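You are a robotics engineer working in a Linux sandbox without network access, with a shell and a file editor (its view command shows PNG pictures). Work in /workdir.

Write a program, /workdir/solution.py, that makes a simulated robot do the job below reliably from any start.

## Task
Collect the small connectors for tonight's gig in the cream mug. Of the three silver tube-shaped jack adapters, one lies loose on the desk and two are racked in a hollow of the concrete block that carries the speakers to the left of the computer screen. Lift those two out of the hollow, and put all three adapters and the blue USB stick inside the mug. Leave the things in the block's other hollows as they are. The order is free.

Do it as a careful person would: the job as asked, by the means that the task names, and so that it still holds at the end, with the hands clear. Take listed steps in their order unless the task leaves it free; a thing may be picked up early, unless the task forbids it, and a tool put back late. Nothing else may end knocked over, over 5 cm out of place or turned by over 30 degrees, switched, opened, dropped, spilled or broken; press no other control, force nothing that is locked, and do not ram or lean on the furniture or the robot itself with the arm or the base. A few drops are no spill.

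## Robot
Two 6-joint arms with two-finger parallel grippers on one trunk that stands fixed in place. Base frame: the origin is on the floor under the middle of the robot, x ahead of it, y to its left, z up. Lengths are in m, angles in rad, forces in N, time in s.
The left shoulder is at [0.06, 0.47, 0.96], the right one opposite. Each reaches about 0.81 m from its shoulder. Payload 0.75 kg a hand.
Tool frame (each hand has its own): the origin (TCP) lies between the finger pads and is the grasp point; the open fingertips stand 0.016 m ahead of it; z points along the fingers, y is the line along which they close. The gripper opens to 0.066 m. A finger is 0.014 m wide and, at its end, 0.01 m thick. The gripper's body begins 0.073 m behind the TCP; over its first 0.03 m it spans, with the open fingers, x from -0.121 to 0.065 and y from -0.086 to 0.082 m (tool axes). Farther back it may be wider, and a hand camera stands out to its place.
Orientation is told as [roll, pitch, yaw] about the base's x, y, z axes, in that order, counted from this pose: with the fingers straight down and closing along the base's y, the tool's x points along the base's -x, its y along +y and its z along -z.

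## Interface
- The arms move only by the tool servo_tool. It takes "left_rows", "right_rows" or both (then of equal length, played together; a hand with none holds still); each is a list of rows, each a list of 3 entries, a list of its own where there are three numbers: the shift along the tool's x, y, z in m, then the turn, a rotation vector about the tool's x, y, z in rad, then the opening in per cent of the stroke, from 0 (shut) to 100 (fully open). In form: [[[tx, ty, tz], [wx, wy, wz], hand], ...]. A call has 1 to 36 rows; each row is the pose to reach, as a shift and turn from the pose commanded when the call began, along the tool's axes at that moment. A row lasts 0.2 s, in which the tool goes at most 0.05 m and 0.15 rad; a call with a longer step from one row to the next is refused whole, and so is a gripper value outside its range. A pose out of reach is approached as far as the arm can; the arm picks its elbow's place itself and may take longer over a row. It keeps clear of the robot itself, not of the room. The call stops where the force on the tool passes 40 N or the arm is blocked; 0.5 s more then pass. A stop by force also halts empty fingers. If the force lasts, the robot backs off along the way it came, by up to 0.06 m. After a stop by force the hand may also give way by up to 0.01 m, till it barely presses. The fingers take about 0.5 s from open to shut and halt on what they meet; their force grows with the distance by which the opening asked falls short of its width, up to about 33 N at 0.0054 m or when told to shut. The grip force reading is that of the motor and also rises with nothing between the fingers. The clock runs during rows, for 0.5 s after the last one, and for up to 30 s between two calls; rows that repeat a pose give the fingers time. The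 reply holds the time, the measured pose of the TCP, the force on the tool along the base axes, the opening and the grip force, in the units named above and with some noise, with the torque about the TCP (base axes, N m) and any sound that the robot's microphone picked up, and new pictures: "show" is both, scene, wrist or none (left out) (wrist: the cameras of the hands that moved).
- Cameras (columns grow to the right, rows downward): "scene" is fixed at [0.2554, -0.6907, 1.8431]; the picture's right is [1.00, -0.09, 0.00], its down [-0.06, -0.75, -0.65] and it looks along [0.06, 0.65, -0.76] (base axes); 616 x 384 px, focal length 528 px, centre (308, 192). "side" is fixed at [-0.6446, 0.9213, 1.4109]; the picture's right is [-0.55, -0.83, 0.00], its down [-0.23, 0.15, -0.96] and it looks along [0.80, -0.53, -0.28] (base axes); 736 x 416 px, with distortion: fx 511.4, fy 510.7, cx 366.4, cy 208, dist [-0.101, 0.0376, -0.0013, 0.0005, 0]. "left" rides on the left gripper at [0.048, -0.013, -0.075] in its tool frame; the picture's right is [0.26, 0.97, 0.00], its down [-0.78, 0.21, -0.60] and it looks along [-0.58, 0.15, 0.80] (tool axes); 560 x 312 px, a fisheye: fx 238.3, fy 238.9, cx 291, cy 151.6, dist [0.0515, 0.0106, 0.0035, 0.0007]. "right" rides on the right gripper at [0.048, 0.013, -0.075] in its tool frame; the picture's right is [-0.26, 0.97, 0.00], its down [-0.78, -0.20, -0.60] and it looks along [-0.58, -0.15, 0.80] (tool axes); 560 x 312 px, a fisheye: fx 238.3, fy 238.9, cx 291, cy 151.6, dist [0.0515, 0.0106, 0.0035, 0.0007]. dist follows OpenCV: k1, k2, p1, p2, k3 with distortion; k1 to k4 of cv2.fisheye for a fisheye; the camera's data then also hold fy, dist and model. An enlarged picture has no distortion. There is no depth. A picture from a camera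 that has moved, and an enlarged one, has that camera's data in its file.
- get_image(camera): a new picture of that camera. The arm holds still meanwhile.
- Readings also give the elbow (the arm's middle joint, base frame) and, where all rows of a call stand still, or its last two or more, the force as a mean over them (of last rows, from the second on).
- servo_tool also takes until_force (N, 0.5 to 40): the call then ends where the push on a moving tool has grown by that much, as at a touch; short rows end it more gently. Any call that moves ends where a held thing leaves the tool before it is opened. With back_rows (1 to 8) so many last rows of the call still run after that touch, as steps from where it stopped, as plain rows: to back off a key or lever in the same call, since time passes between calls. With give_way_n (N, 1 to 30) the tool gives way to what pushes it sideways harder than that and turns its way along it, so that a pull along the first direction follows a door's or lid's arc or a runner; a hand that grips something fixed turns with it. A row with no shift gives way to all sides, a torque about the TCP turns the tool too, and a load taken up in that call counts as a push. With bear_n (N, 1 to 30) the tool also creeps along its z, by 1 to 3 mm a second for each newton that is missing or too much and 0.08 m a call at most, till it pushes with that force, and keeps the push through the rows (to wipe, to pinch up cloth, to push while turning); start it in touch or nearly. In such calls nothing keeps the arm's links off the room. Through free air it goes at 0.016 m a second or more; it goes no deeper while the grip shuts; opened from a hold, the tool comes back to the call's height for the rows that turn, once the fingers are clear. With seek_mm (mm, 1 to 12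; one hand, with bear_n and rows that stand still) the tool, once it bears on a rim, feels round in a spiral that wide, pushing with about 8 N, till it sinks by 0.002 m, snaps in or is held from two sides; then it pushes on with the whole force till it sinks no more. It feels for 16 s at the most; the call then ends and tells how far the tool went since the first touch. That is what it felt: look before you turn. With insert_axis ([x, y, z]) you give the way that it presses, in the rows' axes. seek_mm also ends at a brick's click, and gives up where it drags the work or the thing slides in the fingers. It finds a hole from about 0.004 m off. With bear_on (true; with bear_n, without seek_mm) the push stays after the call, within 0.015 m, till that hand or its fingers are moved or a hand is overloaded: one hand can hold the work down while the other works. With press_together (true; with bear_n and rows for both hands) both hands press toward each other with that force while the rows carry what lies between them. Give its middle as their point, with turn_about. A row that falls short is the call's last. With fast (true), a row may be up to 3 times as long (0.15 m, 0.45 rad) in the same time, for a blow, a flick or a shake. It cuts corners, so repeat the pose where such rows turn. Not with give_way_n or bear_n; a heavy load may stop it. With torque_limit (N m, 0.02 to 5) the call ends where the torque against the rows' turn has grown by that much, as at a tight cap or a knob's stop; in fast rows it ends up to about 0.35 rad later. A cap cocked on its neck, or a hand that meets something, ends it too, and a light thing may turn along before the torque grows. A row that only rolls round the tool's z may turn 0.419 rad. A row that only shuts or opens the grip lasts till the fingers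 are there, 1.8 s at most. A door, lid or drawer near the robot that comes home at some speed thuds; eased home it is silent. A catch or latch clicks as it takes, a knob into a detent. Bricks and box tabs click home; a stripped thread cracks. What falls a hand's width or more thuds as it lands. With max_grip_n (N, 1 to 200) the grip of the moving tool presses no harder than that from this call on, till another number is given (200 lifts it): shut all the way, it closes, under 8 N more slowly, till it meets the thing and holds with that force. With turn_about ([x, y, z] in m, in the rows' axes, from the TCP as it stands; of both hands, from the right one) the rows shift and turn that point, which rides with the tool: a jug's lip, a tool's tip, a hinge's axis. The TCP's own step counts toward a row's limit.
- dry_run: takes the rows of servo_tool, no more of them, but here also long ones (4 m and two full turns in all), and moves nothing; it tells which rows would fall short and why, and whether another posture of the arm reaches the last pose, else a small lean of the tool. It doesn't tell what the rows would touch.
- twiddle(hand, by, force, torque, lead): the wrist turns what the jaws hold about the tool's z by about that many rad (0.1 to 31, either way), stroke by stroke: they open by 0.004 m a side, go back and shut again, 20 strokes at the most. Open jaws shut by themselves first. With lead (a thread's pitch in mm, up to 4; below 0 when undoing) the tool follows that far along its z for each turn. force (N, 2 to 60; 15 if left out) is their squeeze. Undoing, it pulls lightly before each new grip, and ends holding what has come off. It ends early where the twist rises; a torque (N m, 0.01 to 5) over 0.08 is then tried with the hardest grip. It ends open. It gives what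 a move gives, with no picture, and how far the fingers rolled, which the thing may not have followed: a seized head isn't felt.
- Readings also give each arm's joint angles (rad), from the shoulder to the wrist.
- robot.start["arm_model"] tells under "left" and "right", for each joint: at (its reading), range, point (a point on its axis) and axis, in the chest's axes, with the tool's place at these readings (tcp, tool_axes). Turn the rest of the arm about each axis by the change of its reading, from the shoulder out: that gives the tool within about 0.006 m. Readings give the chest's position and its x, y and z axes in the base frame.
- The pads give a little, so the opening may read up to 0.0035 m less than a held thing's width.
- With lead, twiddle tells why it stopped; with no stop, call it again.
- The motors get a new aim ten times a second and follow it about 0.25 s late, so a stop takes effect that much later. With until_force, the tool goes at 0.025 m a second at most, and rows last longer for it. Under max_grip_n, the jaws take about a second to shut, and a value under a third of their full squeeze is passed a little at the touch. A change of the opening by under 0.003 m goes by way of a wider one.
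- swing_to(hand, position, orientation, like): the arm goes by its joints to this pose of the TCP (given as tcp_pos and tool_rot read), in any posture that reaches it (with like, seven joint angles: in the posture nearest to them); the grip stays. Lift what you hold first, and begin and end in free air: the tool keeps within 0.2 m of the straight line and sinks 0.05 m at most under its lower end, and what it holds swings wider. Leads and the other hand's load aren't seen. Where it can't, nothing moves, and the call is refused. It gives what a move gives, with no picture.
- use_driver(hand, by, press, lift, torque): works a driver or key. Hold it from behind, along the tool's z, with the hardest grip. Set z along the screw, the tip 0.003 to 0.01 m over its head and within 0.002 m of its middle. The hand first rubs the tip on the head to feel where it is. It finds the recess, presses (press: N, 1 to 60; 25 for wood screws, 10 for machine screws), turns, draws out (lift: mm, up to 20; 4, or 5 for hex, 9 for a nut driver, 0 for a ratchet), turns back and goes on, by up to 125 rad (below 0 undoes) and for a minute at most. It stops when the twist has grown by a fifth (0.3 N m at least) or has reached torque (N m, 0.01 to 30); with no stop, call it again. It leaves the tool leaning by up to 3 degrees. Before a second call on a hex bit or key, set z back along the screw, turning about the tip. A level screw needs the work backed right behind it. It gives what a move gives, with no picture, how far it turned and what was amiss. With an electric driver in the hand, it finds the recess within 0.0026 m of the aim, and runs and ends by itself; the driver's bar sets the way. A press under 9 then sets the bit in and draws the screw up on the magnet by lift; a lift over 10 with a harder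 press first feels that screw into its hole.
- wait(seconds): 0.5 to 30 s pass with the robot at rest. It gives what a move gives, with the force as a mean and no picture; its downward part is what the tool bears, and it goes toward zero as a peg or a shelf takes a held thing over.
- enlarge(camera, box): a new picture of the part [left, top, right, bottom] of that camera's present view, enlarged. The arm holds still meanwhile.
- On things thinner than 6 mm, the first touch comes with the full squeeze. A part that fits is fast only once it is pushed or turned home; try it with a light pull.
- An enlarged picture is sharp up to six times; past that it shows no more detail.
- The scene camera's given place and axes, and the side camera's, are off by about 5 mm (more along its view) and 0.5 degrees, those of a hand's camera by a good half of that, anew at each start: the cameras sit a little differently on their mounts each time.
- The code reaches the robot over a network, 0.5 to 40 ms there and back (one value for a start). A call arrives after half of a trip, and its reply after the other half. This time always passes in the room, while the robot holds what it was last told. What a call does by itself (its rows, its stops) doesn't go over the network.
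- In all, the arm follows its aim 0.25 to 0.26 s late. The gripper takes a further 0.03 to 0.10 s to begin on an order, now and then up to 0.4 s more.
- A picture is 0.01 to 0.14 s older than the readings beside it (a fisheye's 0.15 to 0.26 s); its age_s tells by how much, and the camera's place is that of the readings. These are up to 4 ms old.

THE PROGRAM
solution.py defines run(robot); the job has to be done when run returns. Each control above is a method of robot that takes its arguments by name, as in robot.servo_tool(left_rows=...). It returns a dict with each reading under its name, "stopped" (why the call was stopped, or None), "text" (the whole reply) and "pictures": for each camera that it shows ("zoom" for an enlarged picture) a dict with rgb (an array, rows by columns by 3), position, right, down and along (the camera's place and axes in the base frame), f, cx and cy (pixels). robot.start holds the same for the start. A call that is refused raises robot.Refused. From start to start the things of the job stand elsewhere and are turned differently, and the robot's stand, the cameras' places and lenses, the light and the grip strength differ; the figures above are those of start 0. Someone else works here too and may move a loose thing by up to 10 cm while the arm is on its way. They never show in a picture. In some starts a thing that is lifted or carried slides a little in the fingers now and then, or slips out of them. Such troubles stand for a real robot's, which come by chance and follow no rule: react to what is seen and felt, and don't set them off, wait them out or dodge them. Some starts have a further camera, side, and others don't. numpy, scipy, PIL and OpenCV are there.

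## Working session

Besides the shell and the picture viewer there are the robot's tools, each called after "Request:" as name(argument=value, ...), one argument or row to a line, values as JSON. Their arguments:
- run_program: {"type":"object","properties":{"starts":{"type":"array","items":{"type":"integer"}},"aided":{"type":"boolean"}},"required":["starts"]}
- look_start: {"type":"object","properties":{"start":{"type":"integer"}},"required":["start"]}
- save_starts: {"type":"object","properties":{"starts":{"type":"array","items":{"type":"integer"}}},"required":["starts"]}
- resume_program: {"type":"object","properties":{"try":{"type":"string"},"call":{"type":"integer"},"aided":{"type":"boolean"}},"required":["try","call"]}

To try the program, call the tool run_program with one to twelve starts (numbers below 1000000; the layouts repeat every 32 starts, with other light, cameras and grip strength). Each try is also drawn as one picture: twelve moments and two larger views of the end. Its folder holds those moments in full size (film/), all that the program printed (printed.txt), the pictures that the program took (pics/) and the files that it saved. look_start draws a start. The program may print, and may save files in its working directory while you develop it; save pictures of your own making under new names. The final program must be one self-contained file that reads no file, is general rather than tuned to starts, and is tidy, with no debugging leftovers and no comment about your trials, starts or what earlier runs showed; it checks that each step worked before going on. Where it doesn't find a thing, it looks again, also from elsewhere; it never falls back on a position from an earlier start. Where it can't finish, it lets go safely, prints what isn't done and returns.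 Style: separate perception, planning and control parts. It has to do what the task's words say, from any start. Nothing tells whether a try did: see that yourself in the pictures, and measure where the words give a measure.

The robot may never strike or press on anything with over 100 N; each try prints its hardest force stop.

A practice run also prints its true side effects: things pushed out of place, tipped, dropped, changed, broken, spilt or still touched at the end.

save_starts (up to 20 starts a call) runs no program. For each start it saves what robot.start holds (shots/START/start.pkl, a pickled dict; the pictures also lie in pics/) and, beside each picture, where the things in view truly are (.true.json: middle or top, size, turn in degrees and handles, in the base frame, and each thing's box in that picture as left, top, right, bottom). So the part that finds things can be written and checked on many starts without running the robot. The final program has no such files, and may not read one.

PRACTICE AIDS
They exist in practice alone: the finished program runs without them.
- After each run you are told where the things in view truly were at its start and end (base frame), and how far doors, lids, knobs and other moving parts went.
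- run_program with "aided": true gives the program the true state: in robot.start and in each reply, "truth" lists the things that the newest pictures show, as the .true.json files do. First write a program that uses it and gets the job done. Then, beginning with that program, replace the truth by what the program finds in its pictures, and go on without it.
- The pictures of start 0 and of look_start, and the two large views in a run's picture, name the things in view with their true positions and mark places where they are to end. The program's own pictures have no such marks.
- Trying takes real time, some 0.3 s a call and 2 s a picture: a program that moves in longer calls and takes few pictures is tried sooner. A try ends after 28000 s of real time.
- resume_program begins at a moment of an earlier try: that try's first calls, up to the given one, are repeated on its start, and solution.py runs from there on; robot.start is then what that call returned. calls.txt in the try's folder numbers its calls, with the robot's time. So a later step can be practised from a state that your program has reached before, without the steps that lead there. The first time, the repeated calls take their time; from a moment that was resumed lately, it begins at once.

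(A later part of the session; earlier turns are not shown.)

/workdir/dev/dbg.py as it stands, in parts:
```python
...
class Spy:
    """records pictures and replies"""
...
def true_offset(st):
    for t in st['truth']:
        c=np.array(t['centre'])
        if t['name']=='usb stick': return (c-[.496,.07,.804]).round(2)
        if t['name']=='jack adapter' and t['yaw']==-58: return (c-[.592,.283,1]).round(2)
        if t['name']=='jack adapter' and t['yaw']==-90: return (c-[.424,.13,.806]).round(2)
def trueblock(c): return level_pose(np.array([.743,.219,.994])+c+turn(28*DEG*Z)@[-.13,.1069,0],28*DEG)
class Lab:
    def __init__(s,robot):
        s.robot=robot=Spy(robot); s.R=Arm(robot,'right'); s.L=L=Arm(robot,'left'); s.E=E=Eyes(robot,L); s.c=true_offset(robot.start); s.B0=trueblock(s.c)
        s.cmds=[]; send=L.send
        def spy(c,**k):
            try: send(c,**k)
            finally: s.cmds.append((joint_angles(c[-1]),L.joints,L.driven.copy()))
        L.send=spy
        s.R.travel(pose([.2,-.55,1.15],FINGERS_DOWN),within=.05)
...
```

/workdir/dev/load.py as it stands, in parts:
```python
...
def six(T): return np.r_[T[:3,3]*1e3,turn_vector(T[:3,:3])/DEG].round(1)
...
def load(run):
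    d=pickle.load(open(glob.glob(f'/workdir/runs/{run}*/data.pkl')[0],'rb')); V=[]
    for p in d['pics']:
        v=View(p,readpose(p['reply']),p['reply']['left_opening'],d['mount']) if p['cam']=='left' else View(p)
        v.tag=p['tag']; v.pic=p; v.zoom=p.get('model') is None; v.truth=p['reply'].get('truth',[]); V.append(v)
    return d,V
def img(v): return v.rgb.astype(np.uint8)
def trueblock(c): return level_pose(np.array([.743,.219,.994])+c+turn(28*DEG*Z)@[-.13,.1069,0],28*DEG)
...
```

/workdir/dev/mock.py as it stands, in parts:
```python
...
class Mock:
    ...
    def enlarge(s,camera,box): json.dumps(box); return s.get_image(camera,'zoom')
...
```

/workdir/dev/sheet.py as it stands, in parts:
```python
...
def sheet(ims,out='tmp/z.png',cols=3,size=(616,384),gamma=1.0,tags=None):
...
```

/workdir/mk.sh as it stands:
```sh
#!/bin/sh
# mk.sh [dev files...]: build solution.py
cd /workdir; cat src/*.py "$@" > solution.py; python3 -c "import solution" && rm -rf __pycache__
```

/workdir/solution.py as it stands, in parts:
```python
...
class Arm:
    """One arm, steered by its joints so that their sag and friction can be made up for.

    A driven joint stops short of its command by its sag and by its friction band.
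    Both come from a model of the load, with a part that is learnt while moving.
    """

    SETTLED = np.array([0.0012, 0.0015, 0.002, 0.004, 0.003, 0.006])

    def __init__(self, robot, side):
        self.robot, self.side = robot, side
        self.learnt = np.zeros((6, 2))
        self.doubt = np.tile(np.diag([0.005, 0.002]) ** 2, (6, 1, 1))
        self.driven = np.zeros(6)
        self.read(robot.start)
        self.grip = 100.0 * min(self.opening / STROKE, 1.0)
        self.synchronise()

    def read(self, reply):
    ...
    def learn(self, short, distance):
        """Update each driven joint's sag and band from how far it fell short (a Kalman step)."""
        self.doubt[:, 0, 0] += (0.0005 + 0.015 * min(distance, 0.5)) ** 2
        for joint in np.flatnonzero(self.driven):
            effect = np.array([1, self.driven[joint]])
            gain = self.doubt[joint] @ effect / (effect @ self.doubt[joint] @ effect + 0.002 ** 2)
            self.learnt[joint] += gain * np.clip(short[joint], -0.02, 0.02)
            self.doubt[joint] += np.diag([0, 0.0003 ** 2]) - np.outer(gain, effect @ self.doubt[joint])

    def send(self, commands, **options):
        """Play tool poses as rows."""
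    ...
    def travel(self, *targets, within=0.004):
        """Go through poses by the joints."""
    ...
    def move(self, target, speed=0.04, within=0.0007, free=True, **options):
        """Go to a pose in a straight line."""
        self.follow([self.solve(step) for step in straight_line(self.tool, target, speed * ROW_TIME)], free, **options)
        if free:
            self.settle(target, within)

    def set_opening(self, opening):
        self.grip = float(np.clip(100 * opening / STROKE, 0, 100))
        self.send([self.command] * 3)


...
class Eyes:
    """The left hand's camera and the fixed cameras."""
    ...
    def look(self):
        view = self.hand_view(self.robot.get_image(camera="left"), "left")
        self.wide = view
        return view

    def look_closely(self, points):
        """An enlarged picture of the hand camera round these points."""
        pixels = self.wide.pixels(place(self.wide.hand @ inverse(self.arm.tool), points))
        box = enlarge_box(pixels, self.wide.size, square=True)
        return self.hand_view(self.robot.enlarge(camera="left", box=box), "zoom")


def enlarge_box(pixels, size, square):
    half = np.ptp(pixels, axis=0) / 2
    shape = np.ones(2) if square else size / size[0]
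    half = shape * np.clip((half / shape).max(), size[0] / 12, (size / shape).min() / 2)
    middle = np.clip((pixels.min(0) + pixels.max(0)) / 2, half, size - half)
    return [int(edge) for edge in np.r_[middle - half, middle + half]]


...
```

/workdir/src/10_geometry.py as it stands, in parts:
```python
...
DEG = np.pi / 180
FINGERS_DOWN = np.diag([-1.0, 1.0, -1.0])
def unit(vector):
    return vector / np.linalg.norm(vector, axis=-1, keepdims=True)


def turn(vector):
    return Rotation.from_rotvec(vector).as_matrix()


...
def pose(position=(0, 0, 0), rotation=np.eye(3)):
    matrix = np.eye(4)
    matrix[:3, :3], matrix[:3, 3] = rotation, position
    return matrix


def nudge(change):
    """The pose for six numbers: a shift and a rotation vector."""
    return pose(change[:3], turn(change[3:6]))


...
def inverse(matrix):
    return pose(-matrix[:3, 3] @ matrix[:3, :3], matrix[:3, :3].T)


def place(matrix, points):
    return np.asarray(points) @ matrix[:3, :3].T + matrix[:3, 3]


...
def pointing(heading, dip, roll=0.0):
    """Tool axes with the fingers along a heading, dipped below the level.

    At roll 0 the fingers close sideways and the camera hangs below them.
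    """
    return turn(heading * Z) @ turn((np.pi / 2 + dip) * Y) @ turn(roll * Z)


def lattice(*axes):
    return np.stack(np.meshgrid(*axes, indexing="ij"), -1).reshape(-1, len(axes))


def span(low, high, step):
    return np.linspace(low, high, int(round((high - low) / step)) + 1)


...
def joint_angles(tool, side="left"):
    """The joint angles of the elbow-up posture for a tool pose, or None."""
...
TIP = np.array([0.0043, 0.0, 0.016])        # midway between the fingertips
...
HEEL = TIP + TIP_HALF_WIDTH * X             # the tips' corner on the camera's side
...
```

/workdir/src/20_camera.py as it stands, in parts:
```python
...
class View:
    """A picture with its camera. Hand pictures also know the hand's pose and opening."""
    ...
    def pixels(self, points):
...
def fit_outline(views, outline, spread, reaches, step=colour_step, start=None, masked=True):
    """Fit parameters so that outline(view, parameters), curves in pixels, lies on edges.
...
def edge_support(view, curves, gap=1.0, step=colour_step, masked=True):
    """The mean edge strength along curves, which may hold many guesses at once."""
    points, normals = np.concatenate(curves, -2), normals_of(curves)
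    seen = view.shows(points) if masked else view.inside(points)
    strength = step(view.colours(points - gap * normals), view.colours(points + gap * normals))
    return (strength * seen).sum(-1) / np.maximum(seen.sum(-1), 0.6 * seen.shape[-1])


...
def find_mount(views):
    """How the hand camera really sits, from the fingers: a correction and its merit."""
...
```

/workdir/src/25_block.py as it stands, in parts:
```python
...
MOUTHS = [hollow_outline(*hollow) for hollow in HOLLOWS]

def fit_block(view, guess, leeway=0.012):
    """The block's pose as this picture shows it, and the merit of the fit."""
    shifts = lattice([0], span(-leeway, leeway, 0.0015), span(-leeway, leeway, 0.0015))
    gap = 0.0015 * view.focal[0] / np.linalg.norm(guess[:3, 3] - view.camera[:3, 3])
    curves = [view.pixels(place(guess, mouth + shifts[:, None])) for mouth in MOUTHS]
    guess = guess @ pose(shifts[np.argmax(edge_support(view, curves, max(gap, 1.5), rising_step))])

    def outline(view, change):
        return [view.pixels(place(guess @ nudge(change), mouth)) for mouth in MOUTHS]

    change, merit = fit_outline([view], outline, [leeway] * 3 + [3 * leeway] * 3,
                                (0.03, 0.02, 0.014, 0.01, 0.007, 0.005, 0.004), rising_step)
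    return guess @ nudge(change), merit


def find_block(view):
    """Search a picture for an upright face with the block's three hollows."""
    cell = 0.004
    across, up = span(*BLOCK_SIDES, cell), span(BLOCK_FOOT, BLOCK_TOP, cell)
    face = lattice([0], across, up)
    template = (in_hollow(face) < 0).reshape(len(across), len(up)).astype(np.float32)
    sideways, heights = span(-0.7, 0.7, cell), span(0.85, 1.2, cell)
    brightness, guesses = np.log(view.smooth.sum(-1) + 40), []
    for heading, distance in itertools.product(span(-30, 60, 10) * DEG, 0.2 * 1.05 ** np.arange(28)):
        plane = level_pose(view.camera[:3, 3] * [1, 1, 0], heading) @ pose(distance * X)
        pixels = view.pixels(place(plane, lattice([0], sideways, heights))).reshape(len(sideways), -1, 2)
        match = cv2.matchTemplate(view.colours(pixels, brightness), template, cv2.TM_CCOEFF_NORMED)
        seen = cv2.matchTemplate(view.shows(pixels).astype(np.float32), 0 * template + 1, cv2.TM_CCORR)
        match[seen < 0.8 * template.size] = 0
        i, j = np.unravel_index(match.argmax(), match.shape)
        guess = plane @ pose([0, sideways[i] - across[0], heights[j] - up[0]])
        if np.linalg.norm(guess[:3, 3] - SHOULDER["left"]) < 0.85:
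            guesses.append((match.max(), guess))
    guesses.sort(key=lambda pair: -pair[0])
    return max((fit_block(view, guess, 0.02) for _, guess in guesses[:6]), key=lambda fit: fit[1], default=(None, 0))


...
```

View /workdir/tmp/z.png

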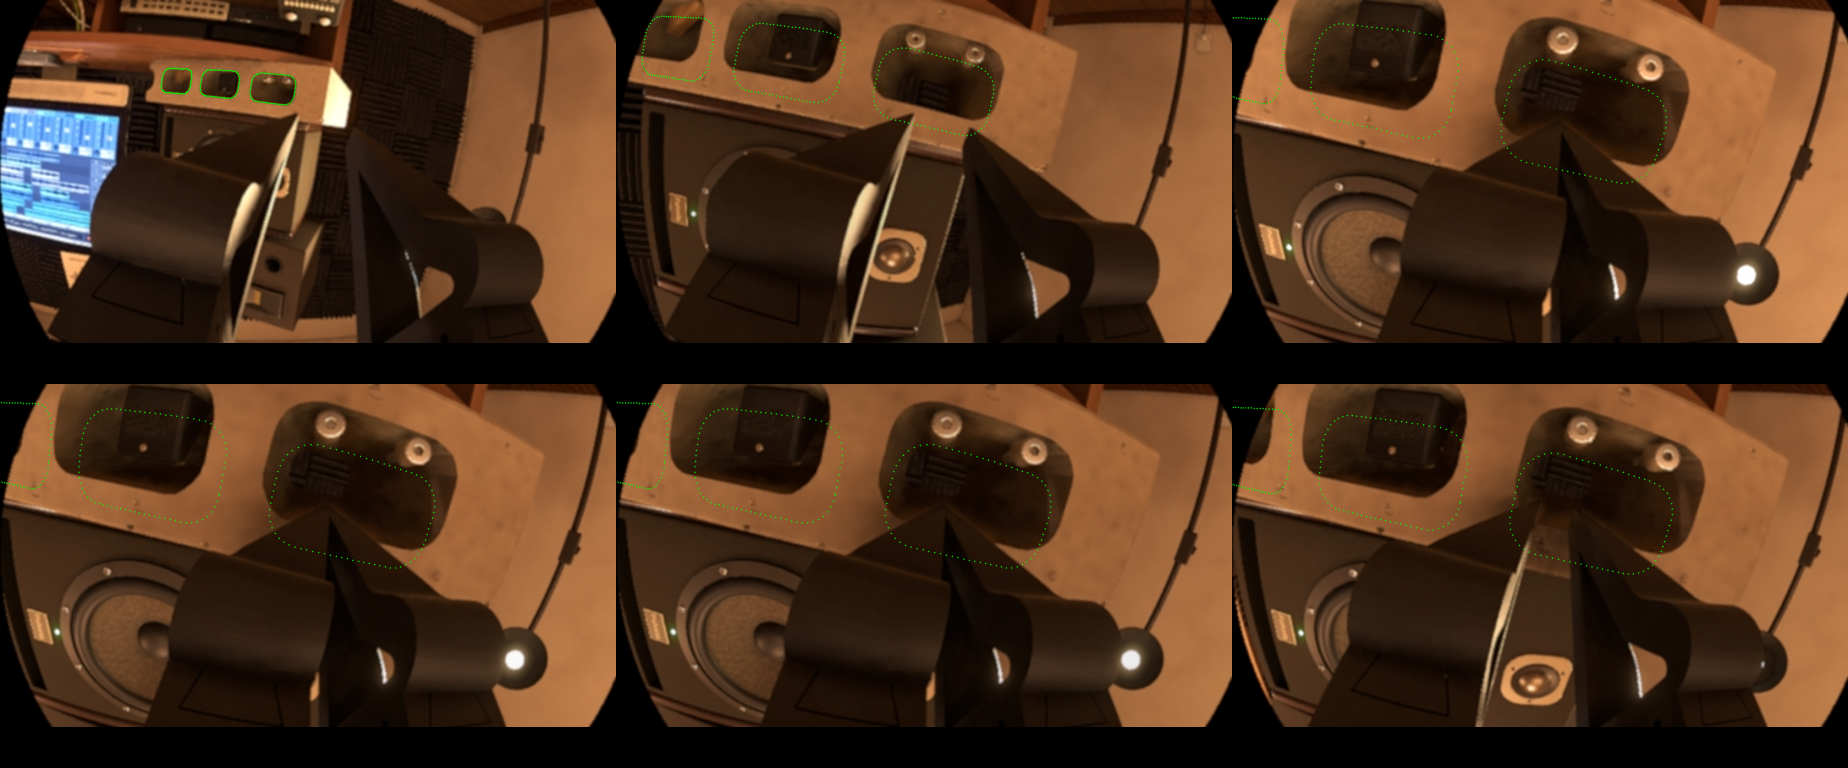

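```bash
cd /workdir; cat dev/e5.py; cat > tmp/a.py <<'E'
exec(open('dev/load.py').read())
ims=[]
for r in ('011_start40','011_start52'):
    d,V=load(r)
    for i in (8,9,10,11,12,13,14,15,17,19,20):
        if r.endswith('52') and i in(10,12,14,17): continue
        ims.append(img(V[i]))
sheet(ims,cols=6,size=(330,250))
E
python3 tmp/a.py; cat shots/8/pics/*scene.true.json | python3 -c "
import json,sys
for t in json.load(sys.stdin)['things']: print({k:v for k,v in t.items() if k!='box'})"
```

```text
def run(robot):
    robot=Spy(robot); st=robot.start
    R=Arm(robot,'right'); L=Arm(robot,'left'); E=Eyes(robot,L)
    R.travel(pose([.2,-.55,1.15],FINGERS_DOWN),within=.05)
    L.travel(pose([.33,.25,1.08],pointing(10*DEG,25*DEG)))
    robot.tag='survey'; a=E.look(); L.set_opening(.035); b=E.look(); L.set_opening(STROKE)
    E.mount,m=find_mount([a,b]); print('mount',six(E.mount),m)
    c=true_offset(st); print('offset',c)
    h=28*DEG; blk=level_pose(np.array([.743,.219,.994])+c+turn(h*Z)@[-.13,.1069,0],h)
    mouth=hollow_outline(*HOLLOWS[0])
    for tag,back,left,up,yaw in (('mid',.08,0,.05,0),('mid2',.06,.02,.04,-15),('near',.03,0,.025,0)):
        T=blk@pose([-back,left,up],pointing(yaw*DEG,25*DEG)); L.travel(T); robot.tag=tag; E.look(); E.look_closely(place(blk,(mouth-[0,0,.025])*1.5+[0,0,.025]))
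    for d in ([0,.01,0],[0,0,.01],[-.02,0,0],[.02,0,0],[0,0,-.003],[0,-.002,0],[0,0,.002]):
        T=shifted(T,blk[:3,:3]@d); n=len(robot.log); L.move(T,free=False); e0=six(inverse(T)@L.tool); L.follow([L.solve(T)]); L.settle(T); print(d,e0,len(robot.log)-n,six(inverse(T)@L.tool),L.friction.round(2),(L.sag*1e3).round())
    L.travel(blk@pose([-.14,-.03,.06],pointing(0,25*DEG)))
    def over(P,d,heading=None,dips=range(80,30,-5)):
        for dip in dips:
            Rt=pointing(heading_of(P-SHOULDER['left']) if heading is None else heading,dip*DEG); T=pose(P-d*Rt[:,2],Rt); q=joint_angles(T)
            if q is not None and q[2]>.5: return T
    for P in ([.44,.1,.8],[.42,-.02,.8]):
        L.travel(over(c+P,.22)); robot.tag='desk'; E.look(); E.look_closely(c+P+lattice((-.1,.1),(-.1,.1),(0,.01)))
    mug=np.array(robot.mug)
    cube=lattice((-.04,.04),(-.04,.04),(0,.01))
    for tag,P in (('adapter',c+[.412,.13,.806]),('usb',c+[.496,.07,.804])):
        for d in (.15,.10):
            L.travel(shifted(over(P,d,0,range(65,30,-5)),[0,.015*(tag=='adapter'),.02])); robot.tag=tag; E.look(); E.look_closely(P+cube)
    L.travel(over(mug+[0,0,.05],.13)); robot.tag='mug'; L.set_opening(.011); E.look()
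    robot.save(mount=E.mount,offset=c)
{'name': 'jack adapter', 'centre': [0.592, 0.233, 1.0], 'size': [0.013, 0.011, 0.048], 'yaw': -58.0, 'tilt': 90, 'foot_top_z': [0.994, 1.005]}
{'name': 'mug', 'centre': [0.343, 0.056, 0.847], 'size': [0.116, 0.078, 0.095], 'yaw': 88.0, 'tilt': 0, 'foot_top_z': [0.8, 0.895], 'handles': [[0.345, 0.109, 0.855]]}
{'name': 'jack adapter', 'centre': [0.614, 0.2, 1.0], 'size': [0.013, 0.011, 0.048], 'yaw': -60.0, 'tilt': 90, 'foot_top_z': [0.994, 1.005]}
{'name': 'jack adapter', 'centre': [0.424, 0.08, 0.806], 'size': [0.013, 0.011, 0.048], 'yaw': -90.0, 'tilt': 90, 'foot_top_z': [0.8, 0.811]}
{'name': 'usb stick', 'centre': [0.496, 0.02, 0.804], 'size': [0.018, 0.009, 0.052], 'yaw': -90.0, 'tilt': 90, 'foot_top_z': [0.8, 0.809]}
{'name': 'space bar', 'centre': [0.387, -0.456, 0.807], 'moves': 'slides', 'axis': [0.09, 0.0, -1.0], 'now': -0.0, 'shut_open': [0.0, 0.002]}
{'name': 'n key', 'centre': [0.404, -0.472, 0.809], 'moves': 'slides', 'axis': [0.09, 0.0, -1.0], 'now': -0.0, 'shut_open': [0.0, 0.002]}
{'name': 'b key', 'centre': [0.405, -0.454, 0.809], 'moves': 'slides', 'axis': [0.09, 0.0, -1.0], 'now': -0.0, 'shut_open': [0.0, 0.002]}
{'name': 'm key', 'centre': [0.404, -0.491, 0.809], 'moves': 'slides', 'axis': [0.09, 0.0, -1.0], 'now': -0.0, 'shut_open': [0.0, 0.002]}
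{'name': 'alt key', 'centre': [0.385, -0.525, 0.807], 'moves': 'slides', 'axis': [0.09, 0.0, -1.0], 'now': -0.0, 'shut_open': [0.0, 0.002]}
{'name': 'v key', 'centre': [0.405, -0.435, 0.809], 'moves': 'slides', 'axis': [0.09, 0.0, -1.0], 'now': -0.0, 'shut_open': [0.0, 0.002]}
{'name': 'comma key', 'centre': [0.404, -0.51, 0.809], 'moves': 'slides', 'axis': [0.09, 0.0, -1.0], 'now': -0.0, 'shut_open': [0.0, 0.002]}
{'name': 'c key', 'centre': [0.406, -0.417, 0.809], 'moves': 'slides', 'axis': [0.09, 0.0, -1.0], 'now': -0.0, 'shut_open': [0.0, 0.002]}
{'name': 'h key', 'centre': [0.423, -0.464, 0.81], 'moves': 'slides', 'axis': [0.09, 0.0, -1.0], 'now': -0.0, 'shut_open': [0.0, 0.002]}
{'name': 'j key', 'centre': [0.422, -0.482, 0.81], 'moves': 'slides', 'axis': [0.09, 0.0, -1.0], 'now': -0.0, 'shut_open': [0.0, 0.002]}
{'name': 'dot key', 'centre': [0.403, -0.528, 0.809], 'moves': 'slides', 'axis': [0.09, 0.0, -1.0], 'now': -0.0, 'shut_open': [0.0, 0.002]}
```

View /workdir/tmp/z.png

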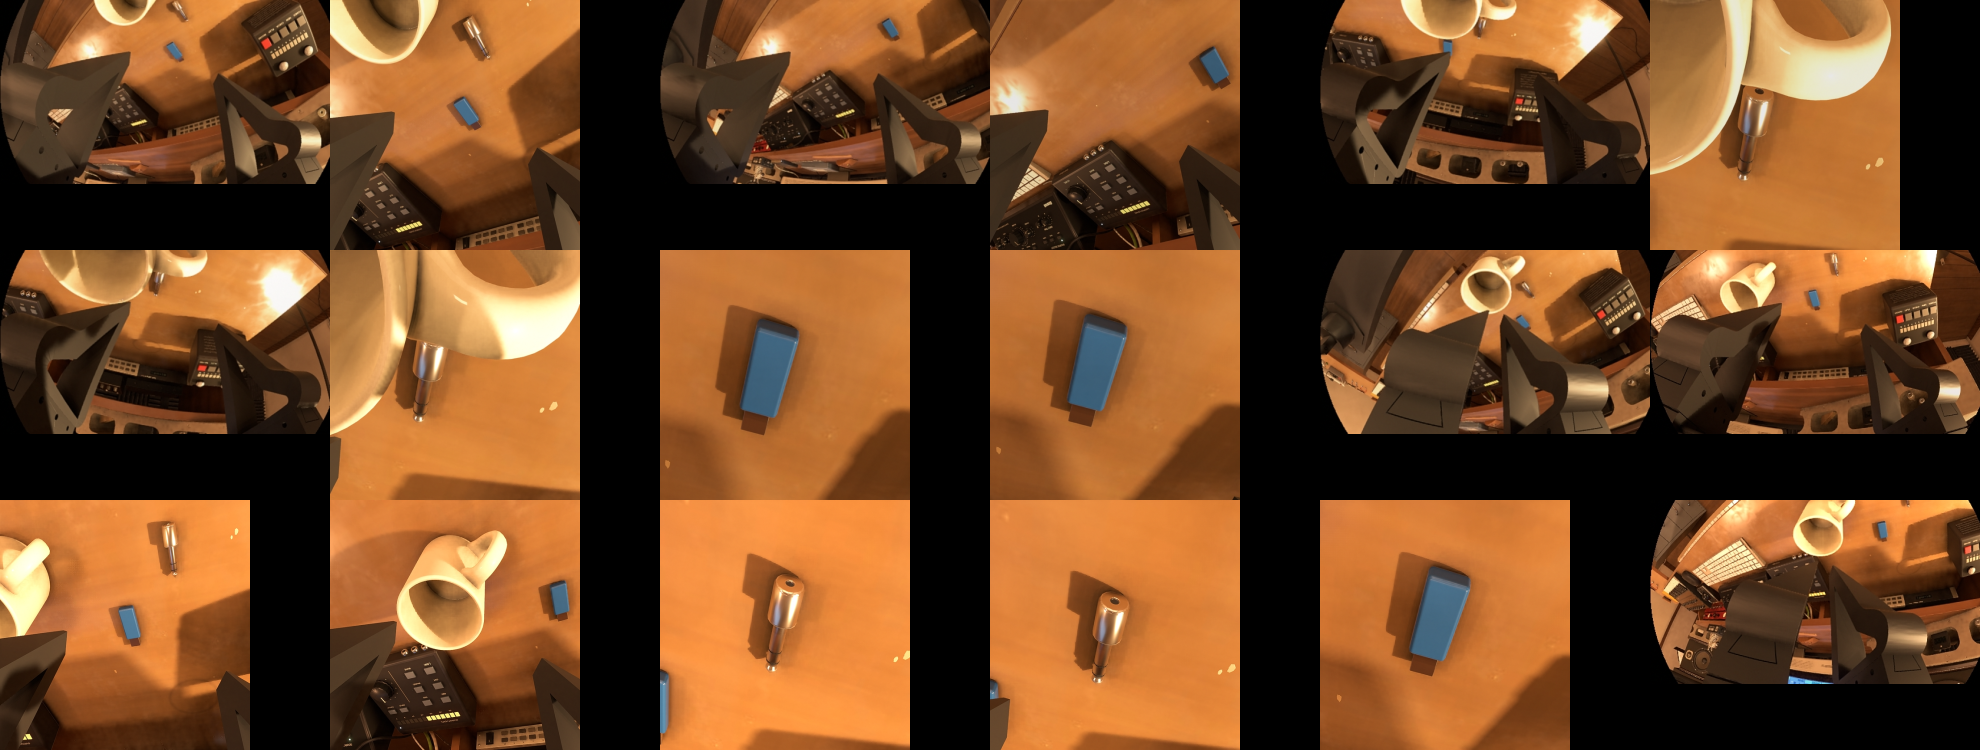

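```bash
cd /workdir; python3 - <<'E'
import re
s=open('src/25_block.py').read()
old=s[s.index('def fit_block'):s.index('def find_block')]
new='''def fit_block(view, guess, leeway=0.008):
    """The block's pose as this picture shows it, and the merit of the fit."""
    sight = place(inverse(guess), view.camera[:3, 3])
    cell = max(0.0015, leeway / 15)
    shifts = lattice([0], span(-leeway, leeway, cell), span(-leeway, leeway, cell))
    gap = max(cell * view.focal[0] / np.linalg.norm(sight), 1.5)
    trials = []
    for nearer, roll in lattice((-0.5, 0, 0.5), (-2, 0, 2)) * leeway if leeway > 0.01 else [(0, 0)]:
        trial = guess @ pose(nearer * unit(sight), turn(roll * X))
        curves = [view.pixels(place(trial, mouth[::2] + shifts[:, None])) for mouth in MOUTHS]
        support = edge_support(view, curves, gap, rising_step)
        trials.append((support.max(), trial @ pose(shifts[support.argmax()])))
    guess = max(trials, key=lambda pair: pair[0])[1]

    def outline(view, change):
        return [view.pixels(place(guess @ nudge(change), mouth)) for mouth in MOUTHS]

    change, merit = fit_outline([view], outline, [leeway] * 3 + [3 * leeway] * 3,
                                (0.03, 0.03, 0.02, 0.014, 0.01, 0.007, 0.005, 0.004), rising_step)
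    return guess @ nudge(change), merit


'''
s=s.replace(old,new)
s=s.replace("fit_block(view, guess, 0.02) for _, guess in guesses[:6]","fit_block(view, guess, 0.02) for _, guess in guesses[:4]")
open('src/25_block.py','w').write(s)
E
cat > tmp/a.py <<'E'
exec(open('dev/load.py').read())
rng=np.random.default_rng(0)
for r,idx in (('013',(3,4,5,8)),('011_start40',(0,2,4,6)),('011_start52',(0,2,4,6)),('011_start36',(0,2,6))):
    d,V=load(r); B0=trueblock(d['offset'])
    for i in idx:
        v=V[i]; t=time.time(); B,m=fit_block(v,B0,.03); t=time.time()-t
        ok=0
        for k in range(6):
            G=B@nudge(np.r_[rng.uniform(-.022,.022,3),rng.uniform(-.06,.06,3)]); B2,m2=fit_block(v,G,.03); ok+=np.linalg.norm(B2[:3,3]-B[:3,3])<.003
        print(r,i,six(inverse(B0)@B),round(m,2),ok,round(t,2))
E
python3 tmp/a.py
```

```text
013 3 [18.  -0.5 16.6 -4.3 -2.4  1.5] 0.95 6 0.82
013 4 [ 3.6 -4.4  4.4 -3.9 -2.5  2.3] 0.95 6 0.77
013 5 [ 1.6 -6.7  1.5 -4.1 -1.5  1.8] 0.93 6 0.44
013 8 [ 1.3 -3.4 -2.  -4.2 -2.3  2.8] 0.91 6 0.47
011_start40 0 [ -4.9 -12.7  13.9  -1.3  -2.1  -1. ] 0.98 6 0.39
011_start40 2 [-3.5 -8.4  7.5 -0.9 -2.7 -0.9] 0.93 6 0.41
011_start40 4 [-5.3 -9.2  5.5 -0.6 -2.1 -1.3] 0.93 5 0.48
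011_start40 6 [-5.6 -7.9  5.3 -0.5 -1.5  0.2] 0.96 4 0.41
011_start52 0 [ 1.5 -5.3  6.5  0.2 -1.8 -0.5] 0.94 6 0.57
011_start52 2 [-0.1 -2.4  1.1  0.3 -1.2 -0.4] 0.96 6 0.53
011_start52 4 [-0.8 -2.4 -0.3  0.4 -0.9 -0.6] 0.94 5 0.4
011_start52 6 [-0.6 -2.2  0.1  0.4 -0.6  0.2] 0.98 4 0.41
011_start36 0 [ 4.  -1.7  6.4  1.5 -1.9 -0.4] 0.98 6 0.38
011_start36 2 [ 1.6  0.1  2.5  2.  -1.9 -0.3] 0.96 6 0.49
011_start36 6 [ 1.5 -1.4  1.5  2.  -1.1 -0. ] 0.95 5 0.42
```

```bash
cd /workdir; python3 - <<'E'
s=open('src/50_control.py').read()
s=s.replace("""            self.learnt[joint] += gain * np.clip(short[joint], -0.02, 0.02)
""","""            self.learnt[joint] = np.clip(self.learnt[joint] + gain * short[joint], -self.MOST_LEARNT, self.MOST_LEARNT)
""")
s=s.replace("""0.004, 0.003, 0.006])
""","""0.004, 0.003, 0.006])
    MOST_LEARNT = np.array([0.02, 0.008])
""")
open('src/50_control.py','w').write(s)
s=open('dev/dbg.py').read()
i=s.index('class Lab')
s=s[:i]+'''STATE=None
class Lab:
    def __init__(s,robot):
        s.robot=robot=Spy(robot); s.L=L=Arm(robot,'left'); s.E=E=Eyes(robot,L)
        s.cmds=[]; send=L.send
        def spy(c,**k):
            try: send(c,**k)
            finally: s.cmds.append((joint_angles(c[-1]),L.joints,L.driven.copy()))
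        L.send=spy
        if STATE:
            s.c,s.B,E.mount,L.learnt=(np.array(STATE[k]) for k in('offset','B','mount','learnt')); L.grip=STATE['grip']; s.B0=trueblock(s.c); return
        s.c=true_offset(robot.start); s.B0=trueblock(s.c)
        Arm(robot,'right').travel(pose([.2,-.55,1.15],FINGERS_DOWN),within=.05)
        L.travel(pose([.3,.55,1.1],pointing(55*DEG,28*DEG))); robot.tag='cal'
        tips=lambda:place(L.tool,TIP+lattice((-.015,.015),(-.04,.04),(0,-.015)))
        V=[E.look(),E.look_closely(tips())]; L.set_opening(.022); V.append(E.look_closely(tips()*.6+.4*place(L.tool,TIP))); E.mount,m=find_mount(V); print('mount',six(E.mount),m); robot.tag=''
        L.travel(pose([.33,.25,1.08],pointing(10*DEG,25*DEG))); s.B,m=find_block(E.look())
        s.go([-.13,0,.05],25,travel=True); s.see(leeway=.03); s.go([-.05,0,.02],20); s.see(leeway=.02)
    def T(s,heel,dip,yaw=0,roll=0): return pose(heel,pointing(yaw*DEG,dip*DEG,roll*DEG))@pose(-HEEL)
    def go(s,heel,dip,yaw=0,roll=0,travel=False,**k):
        T=s.B@s.T(heel,dip,yaw,roll)
        s.L.travel(T) if travel else s.L.move(T,**k)
    def see(s,tag='',zoom=False,leeway=.008,must=True):
        s.robot.tag=tag; v=s.E.look(); B,m=fit_block(v,s.B,leeway)
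        if m<.6 and must: B,m=fit_block(v,s.B,.025)
        if m>.6: s.B=B
        s.H=H=inverse(s.B)@v.hand
        if tag: print(len(s.robot.log),tag,'heel',(place(H,HEEL)*1e3).round(1),'dip',round(np.arcsin(-H[2,2])/DEG,1),'m',round(m,2),'op',round(s.L.opening*1e3,1),'F',s.L.force.round(),s.show())
        assert m>.6 or not must,('merit',m)
        if zoom: s.E.look_closely(place(s.B,MOUTHS[0]*1.2))
        return v
    def servo(s,heel,dip,yaw=0,roll=0,n=2,**k):
        for i in range(n): s.go(heel,dip,yaw,roll,**k); s.see()
    def show(s):
        return ' '.join('[%.0f %.0f %.0f y%d t%d]'%(*place(inverse(s.B0),t['centre'])*1e3,t['yaw']+62,t['tilt']) for t in s.robot.now if t['name'] in('jack adapter','usb stick') and t['centre'][2]>.95)
    def faces(s):
        o=[]
        for t in s.robot.now:
            if t['name']=='jack adapter' and t['centre'][2]>.95:
                a=np.radians(t['yaw']+90); o.append(np.r_[place(inverse(s.B0),np.array(t['centre'])-.024*np.array([np.cos(a),np.sin(a),0])),t['yaw']+62,t['tilt']])
        return sorted(o,key=lambda f:f[1])
    def outside(s,tag,w=.1):
        s.robot.tag=tag
        for cam in ('side','scene'):
            v=View(s.robot.start['pictures'][cam]) if cam in s.robot.start['pictures'] else None
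            if v: s.robot.enlarge(camera=cam,box=enlarge_box(v.pixels(place(s.B,lattice((-w,.03),(-.05,.05),(-.05,.05)))),v.size,False))
    def held(s,tag):
        s.robot.tag=tag; s.E.look_closely(place(s.L.tool,TIP+lattice((-.02,.025),(-.015,.015),(-.01,.045))))
    def mark(s):
        s.L.send([s.L.command]); print('MARK',len(s.robot.log))
        s.marks[len(s.robot.log)]=dict(offset=s.c.tolist(),B=s.B.tolist(),mount=s.E.mount.tolist(),learnt=s.L.learnt.tolist(),grip=s.L.grip)
    marks={}
    def save(s): s.robot.save(mount=s.E.mount,offset=s.c,cmds=s.cmds,marks=s.marks)
def run(robot):
    x=Lab(robot); L=x.L
    try: main(x,L)
    finally: x.save()
'''
open('dev/dbg.py','w').write(s)
E
cat > dev/e7.py <<'E'
def main(x,L):
    x.see('start'); F=x.faces(); f=F[1]
    if f[0]<.03:
        L.set_opening(0); x.servo([-.012,f[1],.003],15); x.go([.045,f[1]-.003,.003],14); x.see('pushed',must=False); x.go([-.03,0,.01],15); x.see('back')
    f=F[0]; L.set_opening(.020); x.servo([-.012,f[1],.003],15); x.see('front',True)
    x.servo([f[0]+.007,f[1],.0015],15,n=2); x.see('round',True)
    L.set_opening(0); x.see('shut',True); print('grip',x.robot.rd['left_gripper_force'])
    x.go([f[0]+.007,f[1]+.003,.008],15); x.see('lifted')
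    x.servo([-.03,-.01,.015],5); x.see('out'); x.held('held'); x.outside('held'); x.mark()
    for z in (.035,.042,.049):
        x.go([-.03,-.01,z],0,free=False,speed=.01); x.see('pivot')
    x.go([-.03,-.01,.025],0); x.see('down'); x.held('held'); x.outside('held'); x.mark()
E
./mk.sh dev/dbg.py dev/e7.py
```

```text
(no output)
```

Request:
run_program(
  starts=[33],
  aided=true,
)

```text
start 33: the program crashed; ended at 126 s after 88 calls; force stops 0; side effects: none; picture: runs/014_start33/film.png
truly, at the start (base frame, m): jack adapter middle [0.692, 0.283, 1.0], turned -58.0 degrees; mug middle [0.464, 0.033, 0.847], turned -85.0 degrees; jack adapter middle [0.714, 0.25, 1.0], turned -60.0 degrees; jack adapter middle [0.524, 0.13, 0.806], turned -90.0 degrees; usb stick middle [0.596, 0.07, 0.804], turned -90.0 degrees; piano c 2 key middle [0.442, -0.048, 0.73], turned to -0.0 degrees (shut 0.0, open 3.0); piano d 2 key middle [0.443, -0.072, 0.731], turned to -0.0 degrees (shut 0.0, open 3.0); piano e 2 key middle [0.442, -0.097, 0.73], turned to -0.0 degrees (shut 0.0, open 3.0); piano f 2 key middle [0.441, -0.119, 0.73], turned to -0.0 degrees (shut 0.0, open 3.0); piano g 2 key middle [0.442, -0.143, 0.73], turned to -0.0 degrees (shut 0.0, open 3.0); piano a 2 key middle [0.442, -0.167, 0.73], turned to -0.0 degrees (shut 0.0, open 3.0); piano b 2 key middle [0.441, -0.191, 0.73], turned to -0.0 degrees (shut 0.0, open 3.0); ctrl key middle [0.49, -0.289, 0.807], slid to -0.0 (shut 0.0, open 0.002); piano c 3 key middle [0.442, -0.213, 0.73], turned to -0.0 degrees (shut 0.0, open 3.0); interface link button middle [0.625, -0.129, 0.836], slid to -0.0 (shut 0.0, open 0.002); fn key middle [0.489, -0.313, 0.807], slid to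 -0.0 (shut 0.0, open 0.002)
truly, at the end (base frame, m): jack adapter middle [0.733, 0.302, 1.0], turned -62.0 degrees; mug middle [0.464, 0.033, 0.847], turned -85.0 degrees; jack adapter middle [0.605, 0.198, 0.808], turned 75.0 degrees; jack adapter middle [0.524, 0.13, 0.806], turned -90.0 degrees; usb stick middle [0.596, 0.07, 0.804], turned -90.0 degrees; pocket tuner middle [0.761, 0.176, 1.013], turned -59.0 degrees; recorder record button middle [0.622, 0.242, 0.875], slid to -0.0 (shut 0.0, open 0.002); recorder play button middle [0.618, 0.26, 0.875], slid to -0.0 (shut 0.0, open 0.002); recorder check button middle [0.614, 0.278, 0.875], slid to -0.0 (shut 0.0, open 0.002); recorder new button middle [0.61, 0.296, 0.875], slid to -0.0 (shut 0.0, open 0.002); recorder power button middle [0.606, 0.314, 0.875], slid to -0.0 (shut 0.0, open 0.002); concrete block middle [0.843, 0.219, 1.018], turned -62.0 degrees; portable recorder middle [0.638, 0.283, 0.848], turned -78.0 degrees; wooden wedge middle [0.801, 0.069, 1.006], turned -130.0 degrees; active speaker middle [0.888, 0.22, 1.184], turned -68.0 degrees; headphone splitter middle [1.0, 0.195, 0.864], turned -90.0 degrees
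truly, parts that move: piano c 2 key turns from 0 (shut) to 3 (open) degrees: -0 at the start, -0 to -0 on the way, -0 at the end; piano d 2 key turns from 0 (shut) to 3 (open) degrees: -0 at the start, -0 to -0 on the way, -0 at the end; piano e 2 key turns from 0 (shut) to 3 (open) degrees: -0 at the start, -0 to -0 on the way, -0 at the end; piano f 2 key turns from 0 (shut) to 3 (open) degrees: -0 at the start, -0 to -0 on the way, -0 at the end; piano g 2 key turns from 0 (shut) to 3 (open) degrees: -0 at the start, -0 to -0 on the way, -0 at the end; piano a 2 key turns from 0 (shut) to 3 (open) degrees: -0 at the start, -0 to -0 on the way, -0 at the end; piano b 2 key turns from 0 (shut) to 3 (open) degrees: -0 at the start, -0 to -0 on the way, -0 at the end; ctrl key slides from 0 (shut) to 2 (open) mm: -0 at the start, -0 to -0 on the way, -0 at the end
mount [-0.2 -3.  -1.8  0.   0.2 -0. ] 0.7863381764460806
21 start heel [-47.6   1.   20.6] dip 19.1 m 0.93 op 21.8 F [ 5. -3. -1.] [27 20 6 y4 t90] [31 -19 6 y2 t90]
38 pushed heel [45.6 16.1  5.6] dip 13.5 m 0.71 op 0.1 F [-11.   7.  -3.] [72 18 6 y0 t90] [31 -19 6 y2 t90]
40 back heel [-29.7  -1.5   9.3] dip 15.0 m 0.9 op 0.1 F [ 1. -1. -2.] [72 18 6 y0 t90] [31 -19 6 y2 t90]
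51 front heel [-11.2 -20.3   2.8] dip 14.9 m 0.88 op 19.9 F [ 12. -10.   0.] [72 18 6 y0 t90] [31 -19 6 y2 t90]
65 round heel [ 14.3 -19.3   4.7] dip 14.3 m 0.86 op 19.9 F [ 4. -3. -0.] [72 18 6 y0 t90] [31 -19 6 y2 t90]
68 shut heel [ 14.1 -19.3   4.7] dip 14.3 m 0.89 op 11.6 F [ 3. -3.  0.] [72 18 6 y0 t90] [31 -19 6 y2 t90]
grip 26.7
74 lifted heel [ 14.2 -16.7   7.9] dip 15.1 m 0.87 op 11.6 F [ 8. -5. -1.] [72 18 6 y0 t90] [31 -17 9 y1 t91]
81 out heel [-29.9 -10.   15.6] dip 5.2 m 0.95 op 11.6 F [ 6. -5. -2.] [72 18 6 y0 t90] [-14 -10 20 y2 t81]
MARK 85
87 pivot heel [-30.5  -7.   34. ] dip 0.3 m 0.88 op 11.6 F [ 18. -15.  -5.] [72 18 6 y0 t90] [-14 -8 39 y2 t76]
  stop: 88 stopped in row 6 (left hand): the held thing left the tool; the commanded pose is now the measured one
Traceback (most recent call last):
  File "solution.py", line 726, in run
    try: main(x,L)
         ~~~~^^^^^
  File "solution.py", line 738, in main
    x.go([-.03,-.01,z],0,free=False,speed=.01); x.see('pivot')
    ~~~~^^^^^^^^^^^^^^^^^^^^^^^^^^^^^^^^^^^^^^
  File "solution.py", line 692, in go
    s.L.travel(T) if travel else s.L.move(T,**k)
                                 ~~~~~~~~^^^^^^^
  File "solution.py", line 578, in move
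    self.follow([self.solve(step) for step in straight_line(self.tool, target, speed * ROW_TIME)], free, **options)
    ~~~~~~~~~~~^^^^^^^^^^^^^^^^^^^^^^^^^^^^^^^^^^^^^^^^^^^^^^^^^^^^^^^^^^^^^^^^^^^^^^^^^^^^^^^^^^^^^^^^^^^^^^^^^^^^
  File "solution.py", line 547, in follow
    self.send(in_rows(commands), **options)
    ~~~~~~~~~^^^^^^^^^^^^^^^^^^^^^^^^^^^^^^
  File "solution.py", line 677, in spy
    try: send(c,**k)
         ~~~~^^^^^^^
  File "solution.py", line 527, in send
    raise Interrupted(reply["stopped"] or "out of reach")
<run_path>.Interrupted: stopped in row 6 (left hand): the held thing left the tool; the commanded pose is now the measured one
```

```bash
cd /workdir; cat > tmp/a.py <<'E'
exec(open('dev/load.py').read())
d,V=load('014')
print([(i,v.tag,v.pic['cam'],v.zoom) for i,v in enumerate(V) if v.zoom or v.tag=='pivot'])
sheet([img(v) for v in V if (v.zoom or v.tag=='pivot') and v.tag!='cal'],cols=4,size=(460,340),gamma=.8)
E
python3 tmp/a.py; tail -30 runs/014_start33/calls.txt | cut -c1-200
```

```text
[(1, 'cal', 'left', True), (2, 'cal', 'left', True), (14, 'front', 'left', True), (18, 'round', 'left', True), (20, 'shut', 'left', True), (25, 'held', 'left', True), (26, 'held', 'side', True), (27, 'held', 'scene', True), (28, 'pivot', 'left', False)]
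59 97.5 s servo_tool
60 99.0 s servo_tool
61 100.6 s servo_tool
62 102.1 s servo_tool
63 103.6 s servo_tool
64 103.7 s get_image
65 103.8 s get_image
66 103.9 s enlarge
67 105.3 s servo_tool
68 105.3 s get_image
69 105.4 s enlarge
70 107.0 s servo_tool
71 108.5 s servo_tool
72 110.1 s servo_tool
73 111.6 s servo_tool
74 111.7 s get_image
75 114.3 s servo_tool
76 115.8 s servo_tool
77 115.9 s get_image
78 117.6 s servo_tool
79 119.2 s servo_tool
80 119.2 s get_image
81 119.3 s get_image
82 119.4 s enlarge
83 119.5 s enlarge
84 119.5 s enlarge
85 120.3 s servo_tool
86 123.8 s servo_tool
87 123.9 s get_image
88 125.5 s servo_tool
```

View /workdir/tmp/z.png

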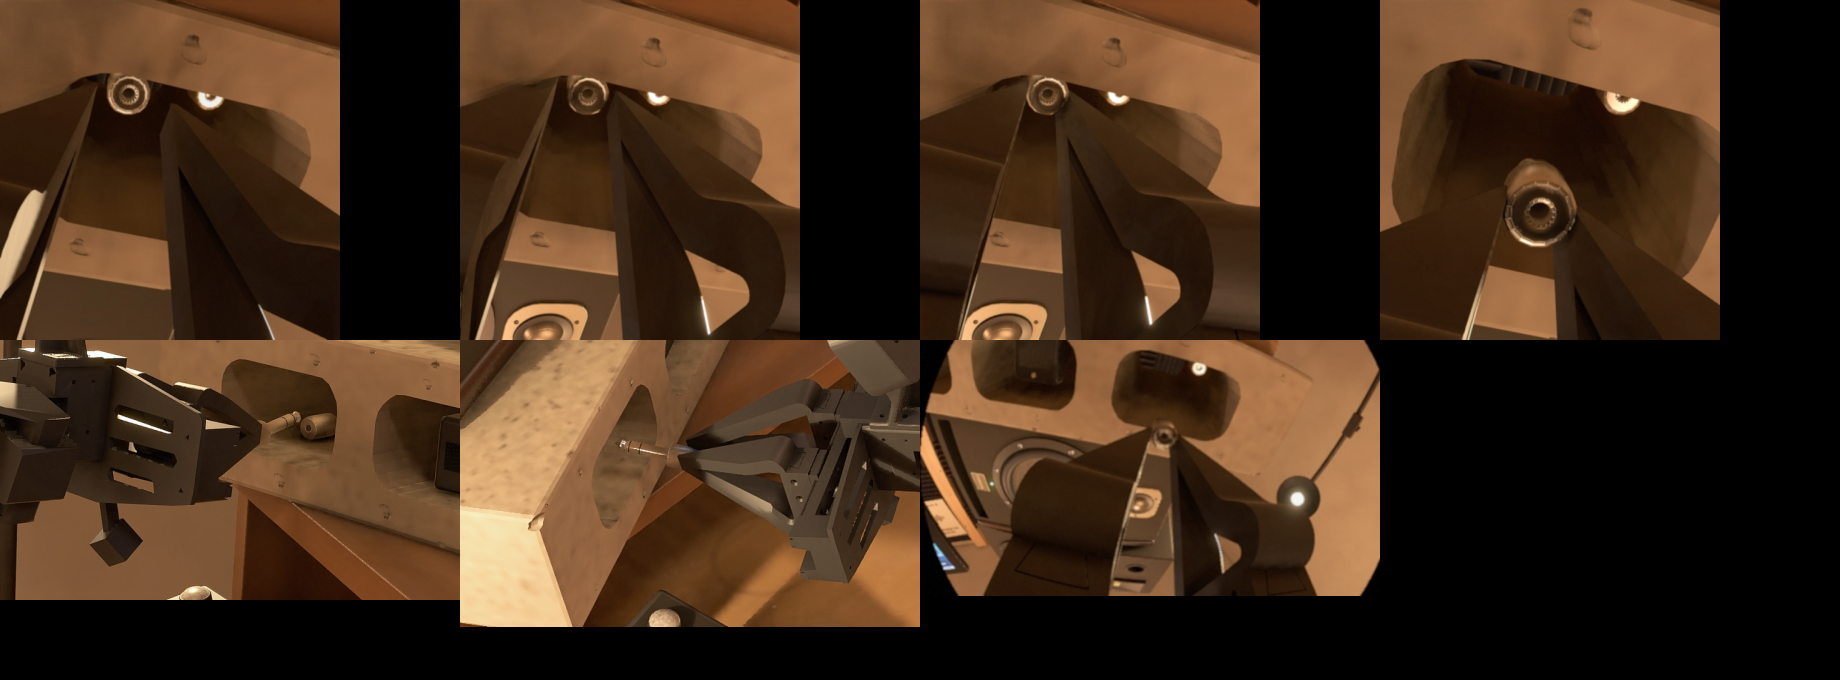

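```bash
cd /workdir; cat > dev/state.sh <<'E'
#!/bin/sh
# state.sh RUN CALL -> dev/state.py
cd /workdir; python3 -c "
import pickle,glob
d=pickle.load(open(glob.glob('runs/$1*/data.pkl')[0],'rb')); print(list(d['marks']))
open('dev/state.py','w').write('STATE=%r\n'%d['marks'][$2])"
E
chmod +x dev/state.sh; dev/state.sh 014 85
cat > dev/e8.py <<'E'
def main(x,L):
    x.see('start')
    x.servo([-.01,-.004,.010],14.3); x.servo([0,-.004,.0053],14.3); x.see('placed')
    L.set_opening(.02); x.see('released'); x.go([-.025,-.004,.005],14); x.see('off',True)
    f=x.faces()[0]; print(f)
    x.servo([-.025,f[1],.001],-18); x.see('front',True)
    x.servo([f[0]+.0085,f[1],.001],-18); x.see('round',True); x.outside('round')
    L.set_opening(0); x.see('shut',True)
    x.go([f[0]+.0085,f[1],.012],-18); x.go([-.03,0,.025],0); x.see('out'); x.held('held'); x.outside('held'); x.mark()
E
./mk.sh dev/dbg.py dev/state.py dev/e8.py
```

```text
[85]
```

Request:
resume_program(
  try="014_start33",
  call=85,
  aided=true,
)

```text
start 33: the program ran to its end; ended at 206 s after 71 calls; force stops 0; side effects: adapter is still touched; picture: runs/015_start33/film.png
truly, at the start (base frame, m): jack adapter middle [0.692, 0.283, 1.0], turned -58.0 degrees; mug middle [0.464, 0.033, 0.847], turned -85.0 degrees; jack adapter middle [0.714, 0.25, 1.0], turned -60.0 degrees; jack adapter middle [0.524, 0.13, 0.806], turned -90.0 degrees; usb stick middle [0.596, 0.07, 0.804], turned -90.0 degrees; piano c 2 key middle [0.442, -0.048, 0.73], turned to -0.0 degrees (shut 0.0, open 3.0); piano d 2 key middle [0.443, -0.072, 0.731], turned to -0.0 degrees (shut 0.0, open 3.0); piano e 2 key middle [0.442, -0.097, 0.73], turned to -0.0 degrees (shut 0.0, open 3.0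); piano f 2 key middle [0.441, -0.119, 0.73], turned to -0.0 degrees (shut 0.0, open 3.0); piano g 2 key middle [0.442, -0.143, 0.73], turned to -0.0 degrees (shut 0.0, open 3.0); piano a 2 key middle [0.442, -0.167, 0.73], turned to -0.0 degrees (shut 0.0, open 3.0); piano b 2 key middle [0.441, -0.191, 0.73], turned to -0.0 degrees (shut 0.0, open 3.0); ctrl key middle [0.49, -0.289, 0.807], slid to -0.0 (shut 0.0, open 0.002); piano c 3 key middle [0.442, -0.213, 0.73], turned to -0.0 degrees (shut 0.0, open 3.0); interface link button middle [0.625, -0.129, 0.836], slid to -0.0 (shut 0.0, open 0.002); fn key middle [0.489, -0.313, 0.807], slid to -0.0 (shut 0.0, open 0.002)
truly, at the end (base frame, m): jack adapter middle [0.732, 0.302, 1.0], turned -62.0 degrees; mug middle [0.464, 0.033, 0.847], turned -85.0 degrees; jack adapter middle [0.663, 0.246, 1.018], turned -63.0 degrees; jack adapter middle [0.524, 0.13, 0.806], turned -90.0 degrees; usb stick middle [0.596, 0.07, 0.804], turned -90.0 degrees; pocket tuner middle [0.761, 0.176, 1.013], turned -59.0 degrees; recorder record button middle [0.622, 0.242, 0.875], slid to -0.0 (shut 0.0, open 0.002); recorder play button middle [0.618, 0.26, 0.875], slid to -0.0 (shut 0.0, open 0.002); recorder check button middle [0.614, 0.278, 0.875], slid to -0.0 (shut 0.0, open 0.002); recorder new button middle [0.61, 0.296, 0.875], slid to -0.0 (shut 0.0, open 0.002); recorder power button middle [0.606, 0.314, 0.875], slid to -0.0 (shut 0.0, open 0.002); portable recorder middle [0.638, 0.283, 0.848], turned -78.0 degrees; concrete block middle [0.843, 0.219, 1.018], turned -62.0 degrees; wooden wedge middle [0.801, 0.069, 1.006], turned -130.0 degrees; active speaker middle [0.888, 0.22, 1.184], turned -68.0 degrees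; mixer channel 1 level knob middle [0.949, 0.049, 0.902], turned to 60.0 degrees (shut 0.0, open 270.0)
truly, parts that move: piano c 2 key turns from 0 (shut) to 3 (open) degrees: -0 at the start, -0 to -0 on the way, -0 at the end; piano d 2 key turns from 0 (shut) to 3 (open) degrees: -0 at the start, -0 to -0 on the way, -0 at the end; piano e 2 key turns from 0 (shut) to 3 (open) degrees: -0 at the start, -0 to -0 on the way, -0 at the end; piano f 2 key turns from 0 (shut) to 3 (open) degrees: -0 at the start, -0 to -0 on the way, -0 at the end; piano g 2 key turns from 0 (shut) to 3 (open) degrees: -0 at the start, -0 to -0 on the way, -0 at the end; piano a 2 key turns from 0 (shut) to 3 (open) degrees: -0 at the start, -0 to -0 on the way, -0 at the end; piano b 2 key turns from 0 (shut) to 3 (open) degrees: -0 at the start, -0 to -0 on the way, -0 at the end; ctrl key slides from 0 (shut) to 2 (open) mm: -0 at the start, -0 to -0 on the way, -0 at the end
2 start heel [-29.9  -9.6  14.3] dip 5.5 m 0.94 op 12.0 F [ 1. -2.  4.] [71 18 6 y0 t90] [-14 -9 15 y1 t81]
21 placed heel [ 0.4 -4.   5.5] dip 13.7 m 0.92 op 12.0 F [-1. -1. -1.] [71 18 6 y0 t90] [17 -4 8 y1 t89]
23 released heel [ 0.3 -3.9  5.8] dip 13.8 m 0.87 op 19.5 F [-2.  2. -1.] [71 18 6 y0 t90] [18 -4 6 y1 t90]
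30 off heel [-25.1  -5.4   4. ] dip 14.0 m 0.88 op 19.5 F [ 4. -3. -1.] [71 18 6 y0 t90] [18 -4 6 y1 t90]
[-0.0059 -0.0048  0.006   1.     90.    ]
45 front heel [-25.7  -4.1  -1.8] dip -18.3 m 0.85 op 19.5 F [ 2. -1. -2.] [71 18 6 y0 t90] [18 -4 6 y1 t90]
56 round heel [ 3.  -5.1  0.8] dip -18.0 m 0.7 op 19.5 F [ 2.  0. -3.] [71 18 6 y0 t90] [18 -4 6 y1 t90]
59 shut heel [ 3.  -5.1  1.1] dip -18.0 m 0.72 op 11.9 F [-1.  1.  0.] [71 18 6 y0 t90] [18 -4 6 y2 t90]
69 out heel [-32.6   1.6  23.6] dip -0.1 m 0.93 op 11.8 F [ 6. -4. -1.] [71 18 6 y0 t90] [-16 1 24 y-1 t108]
MARK 71
```

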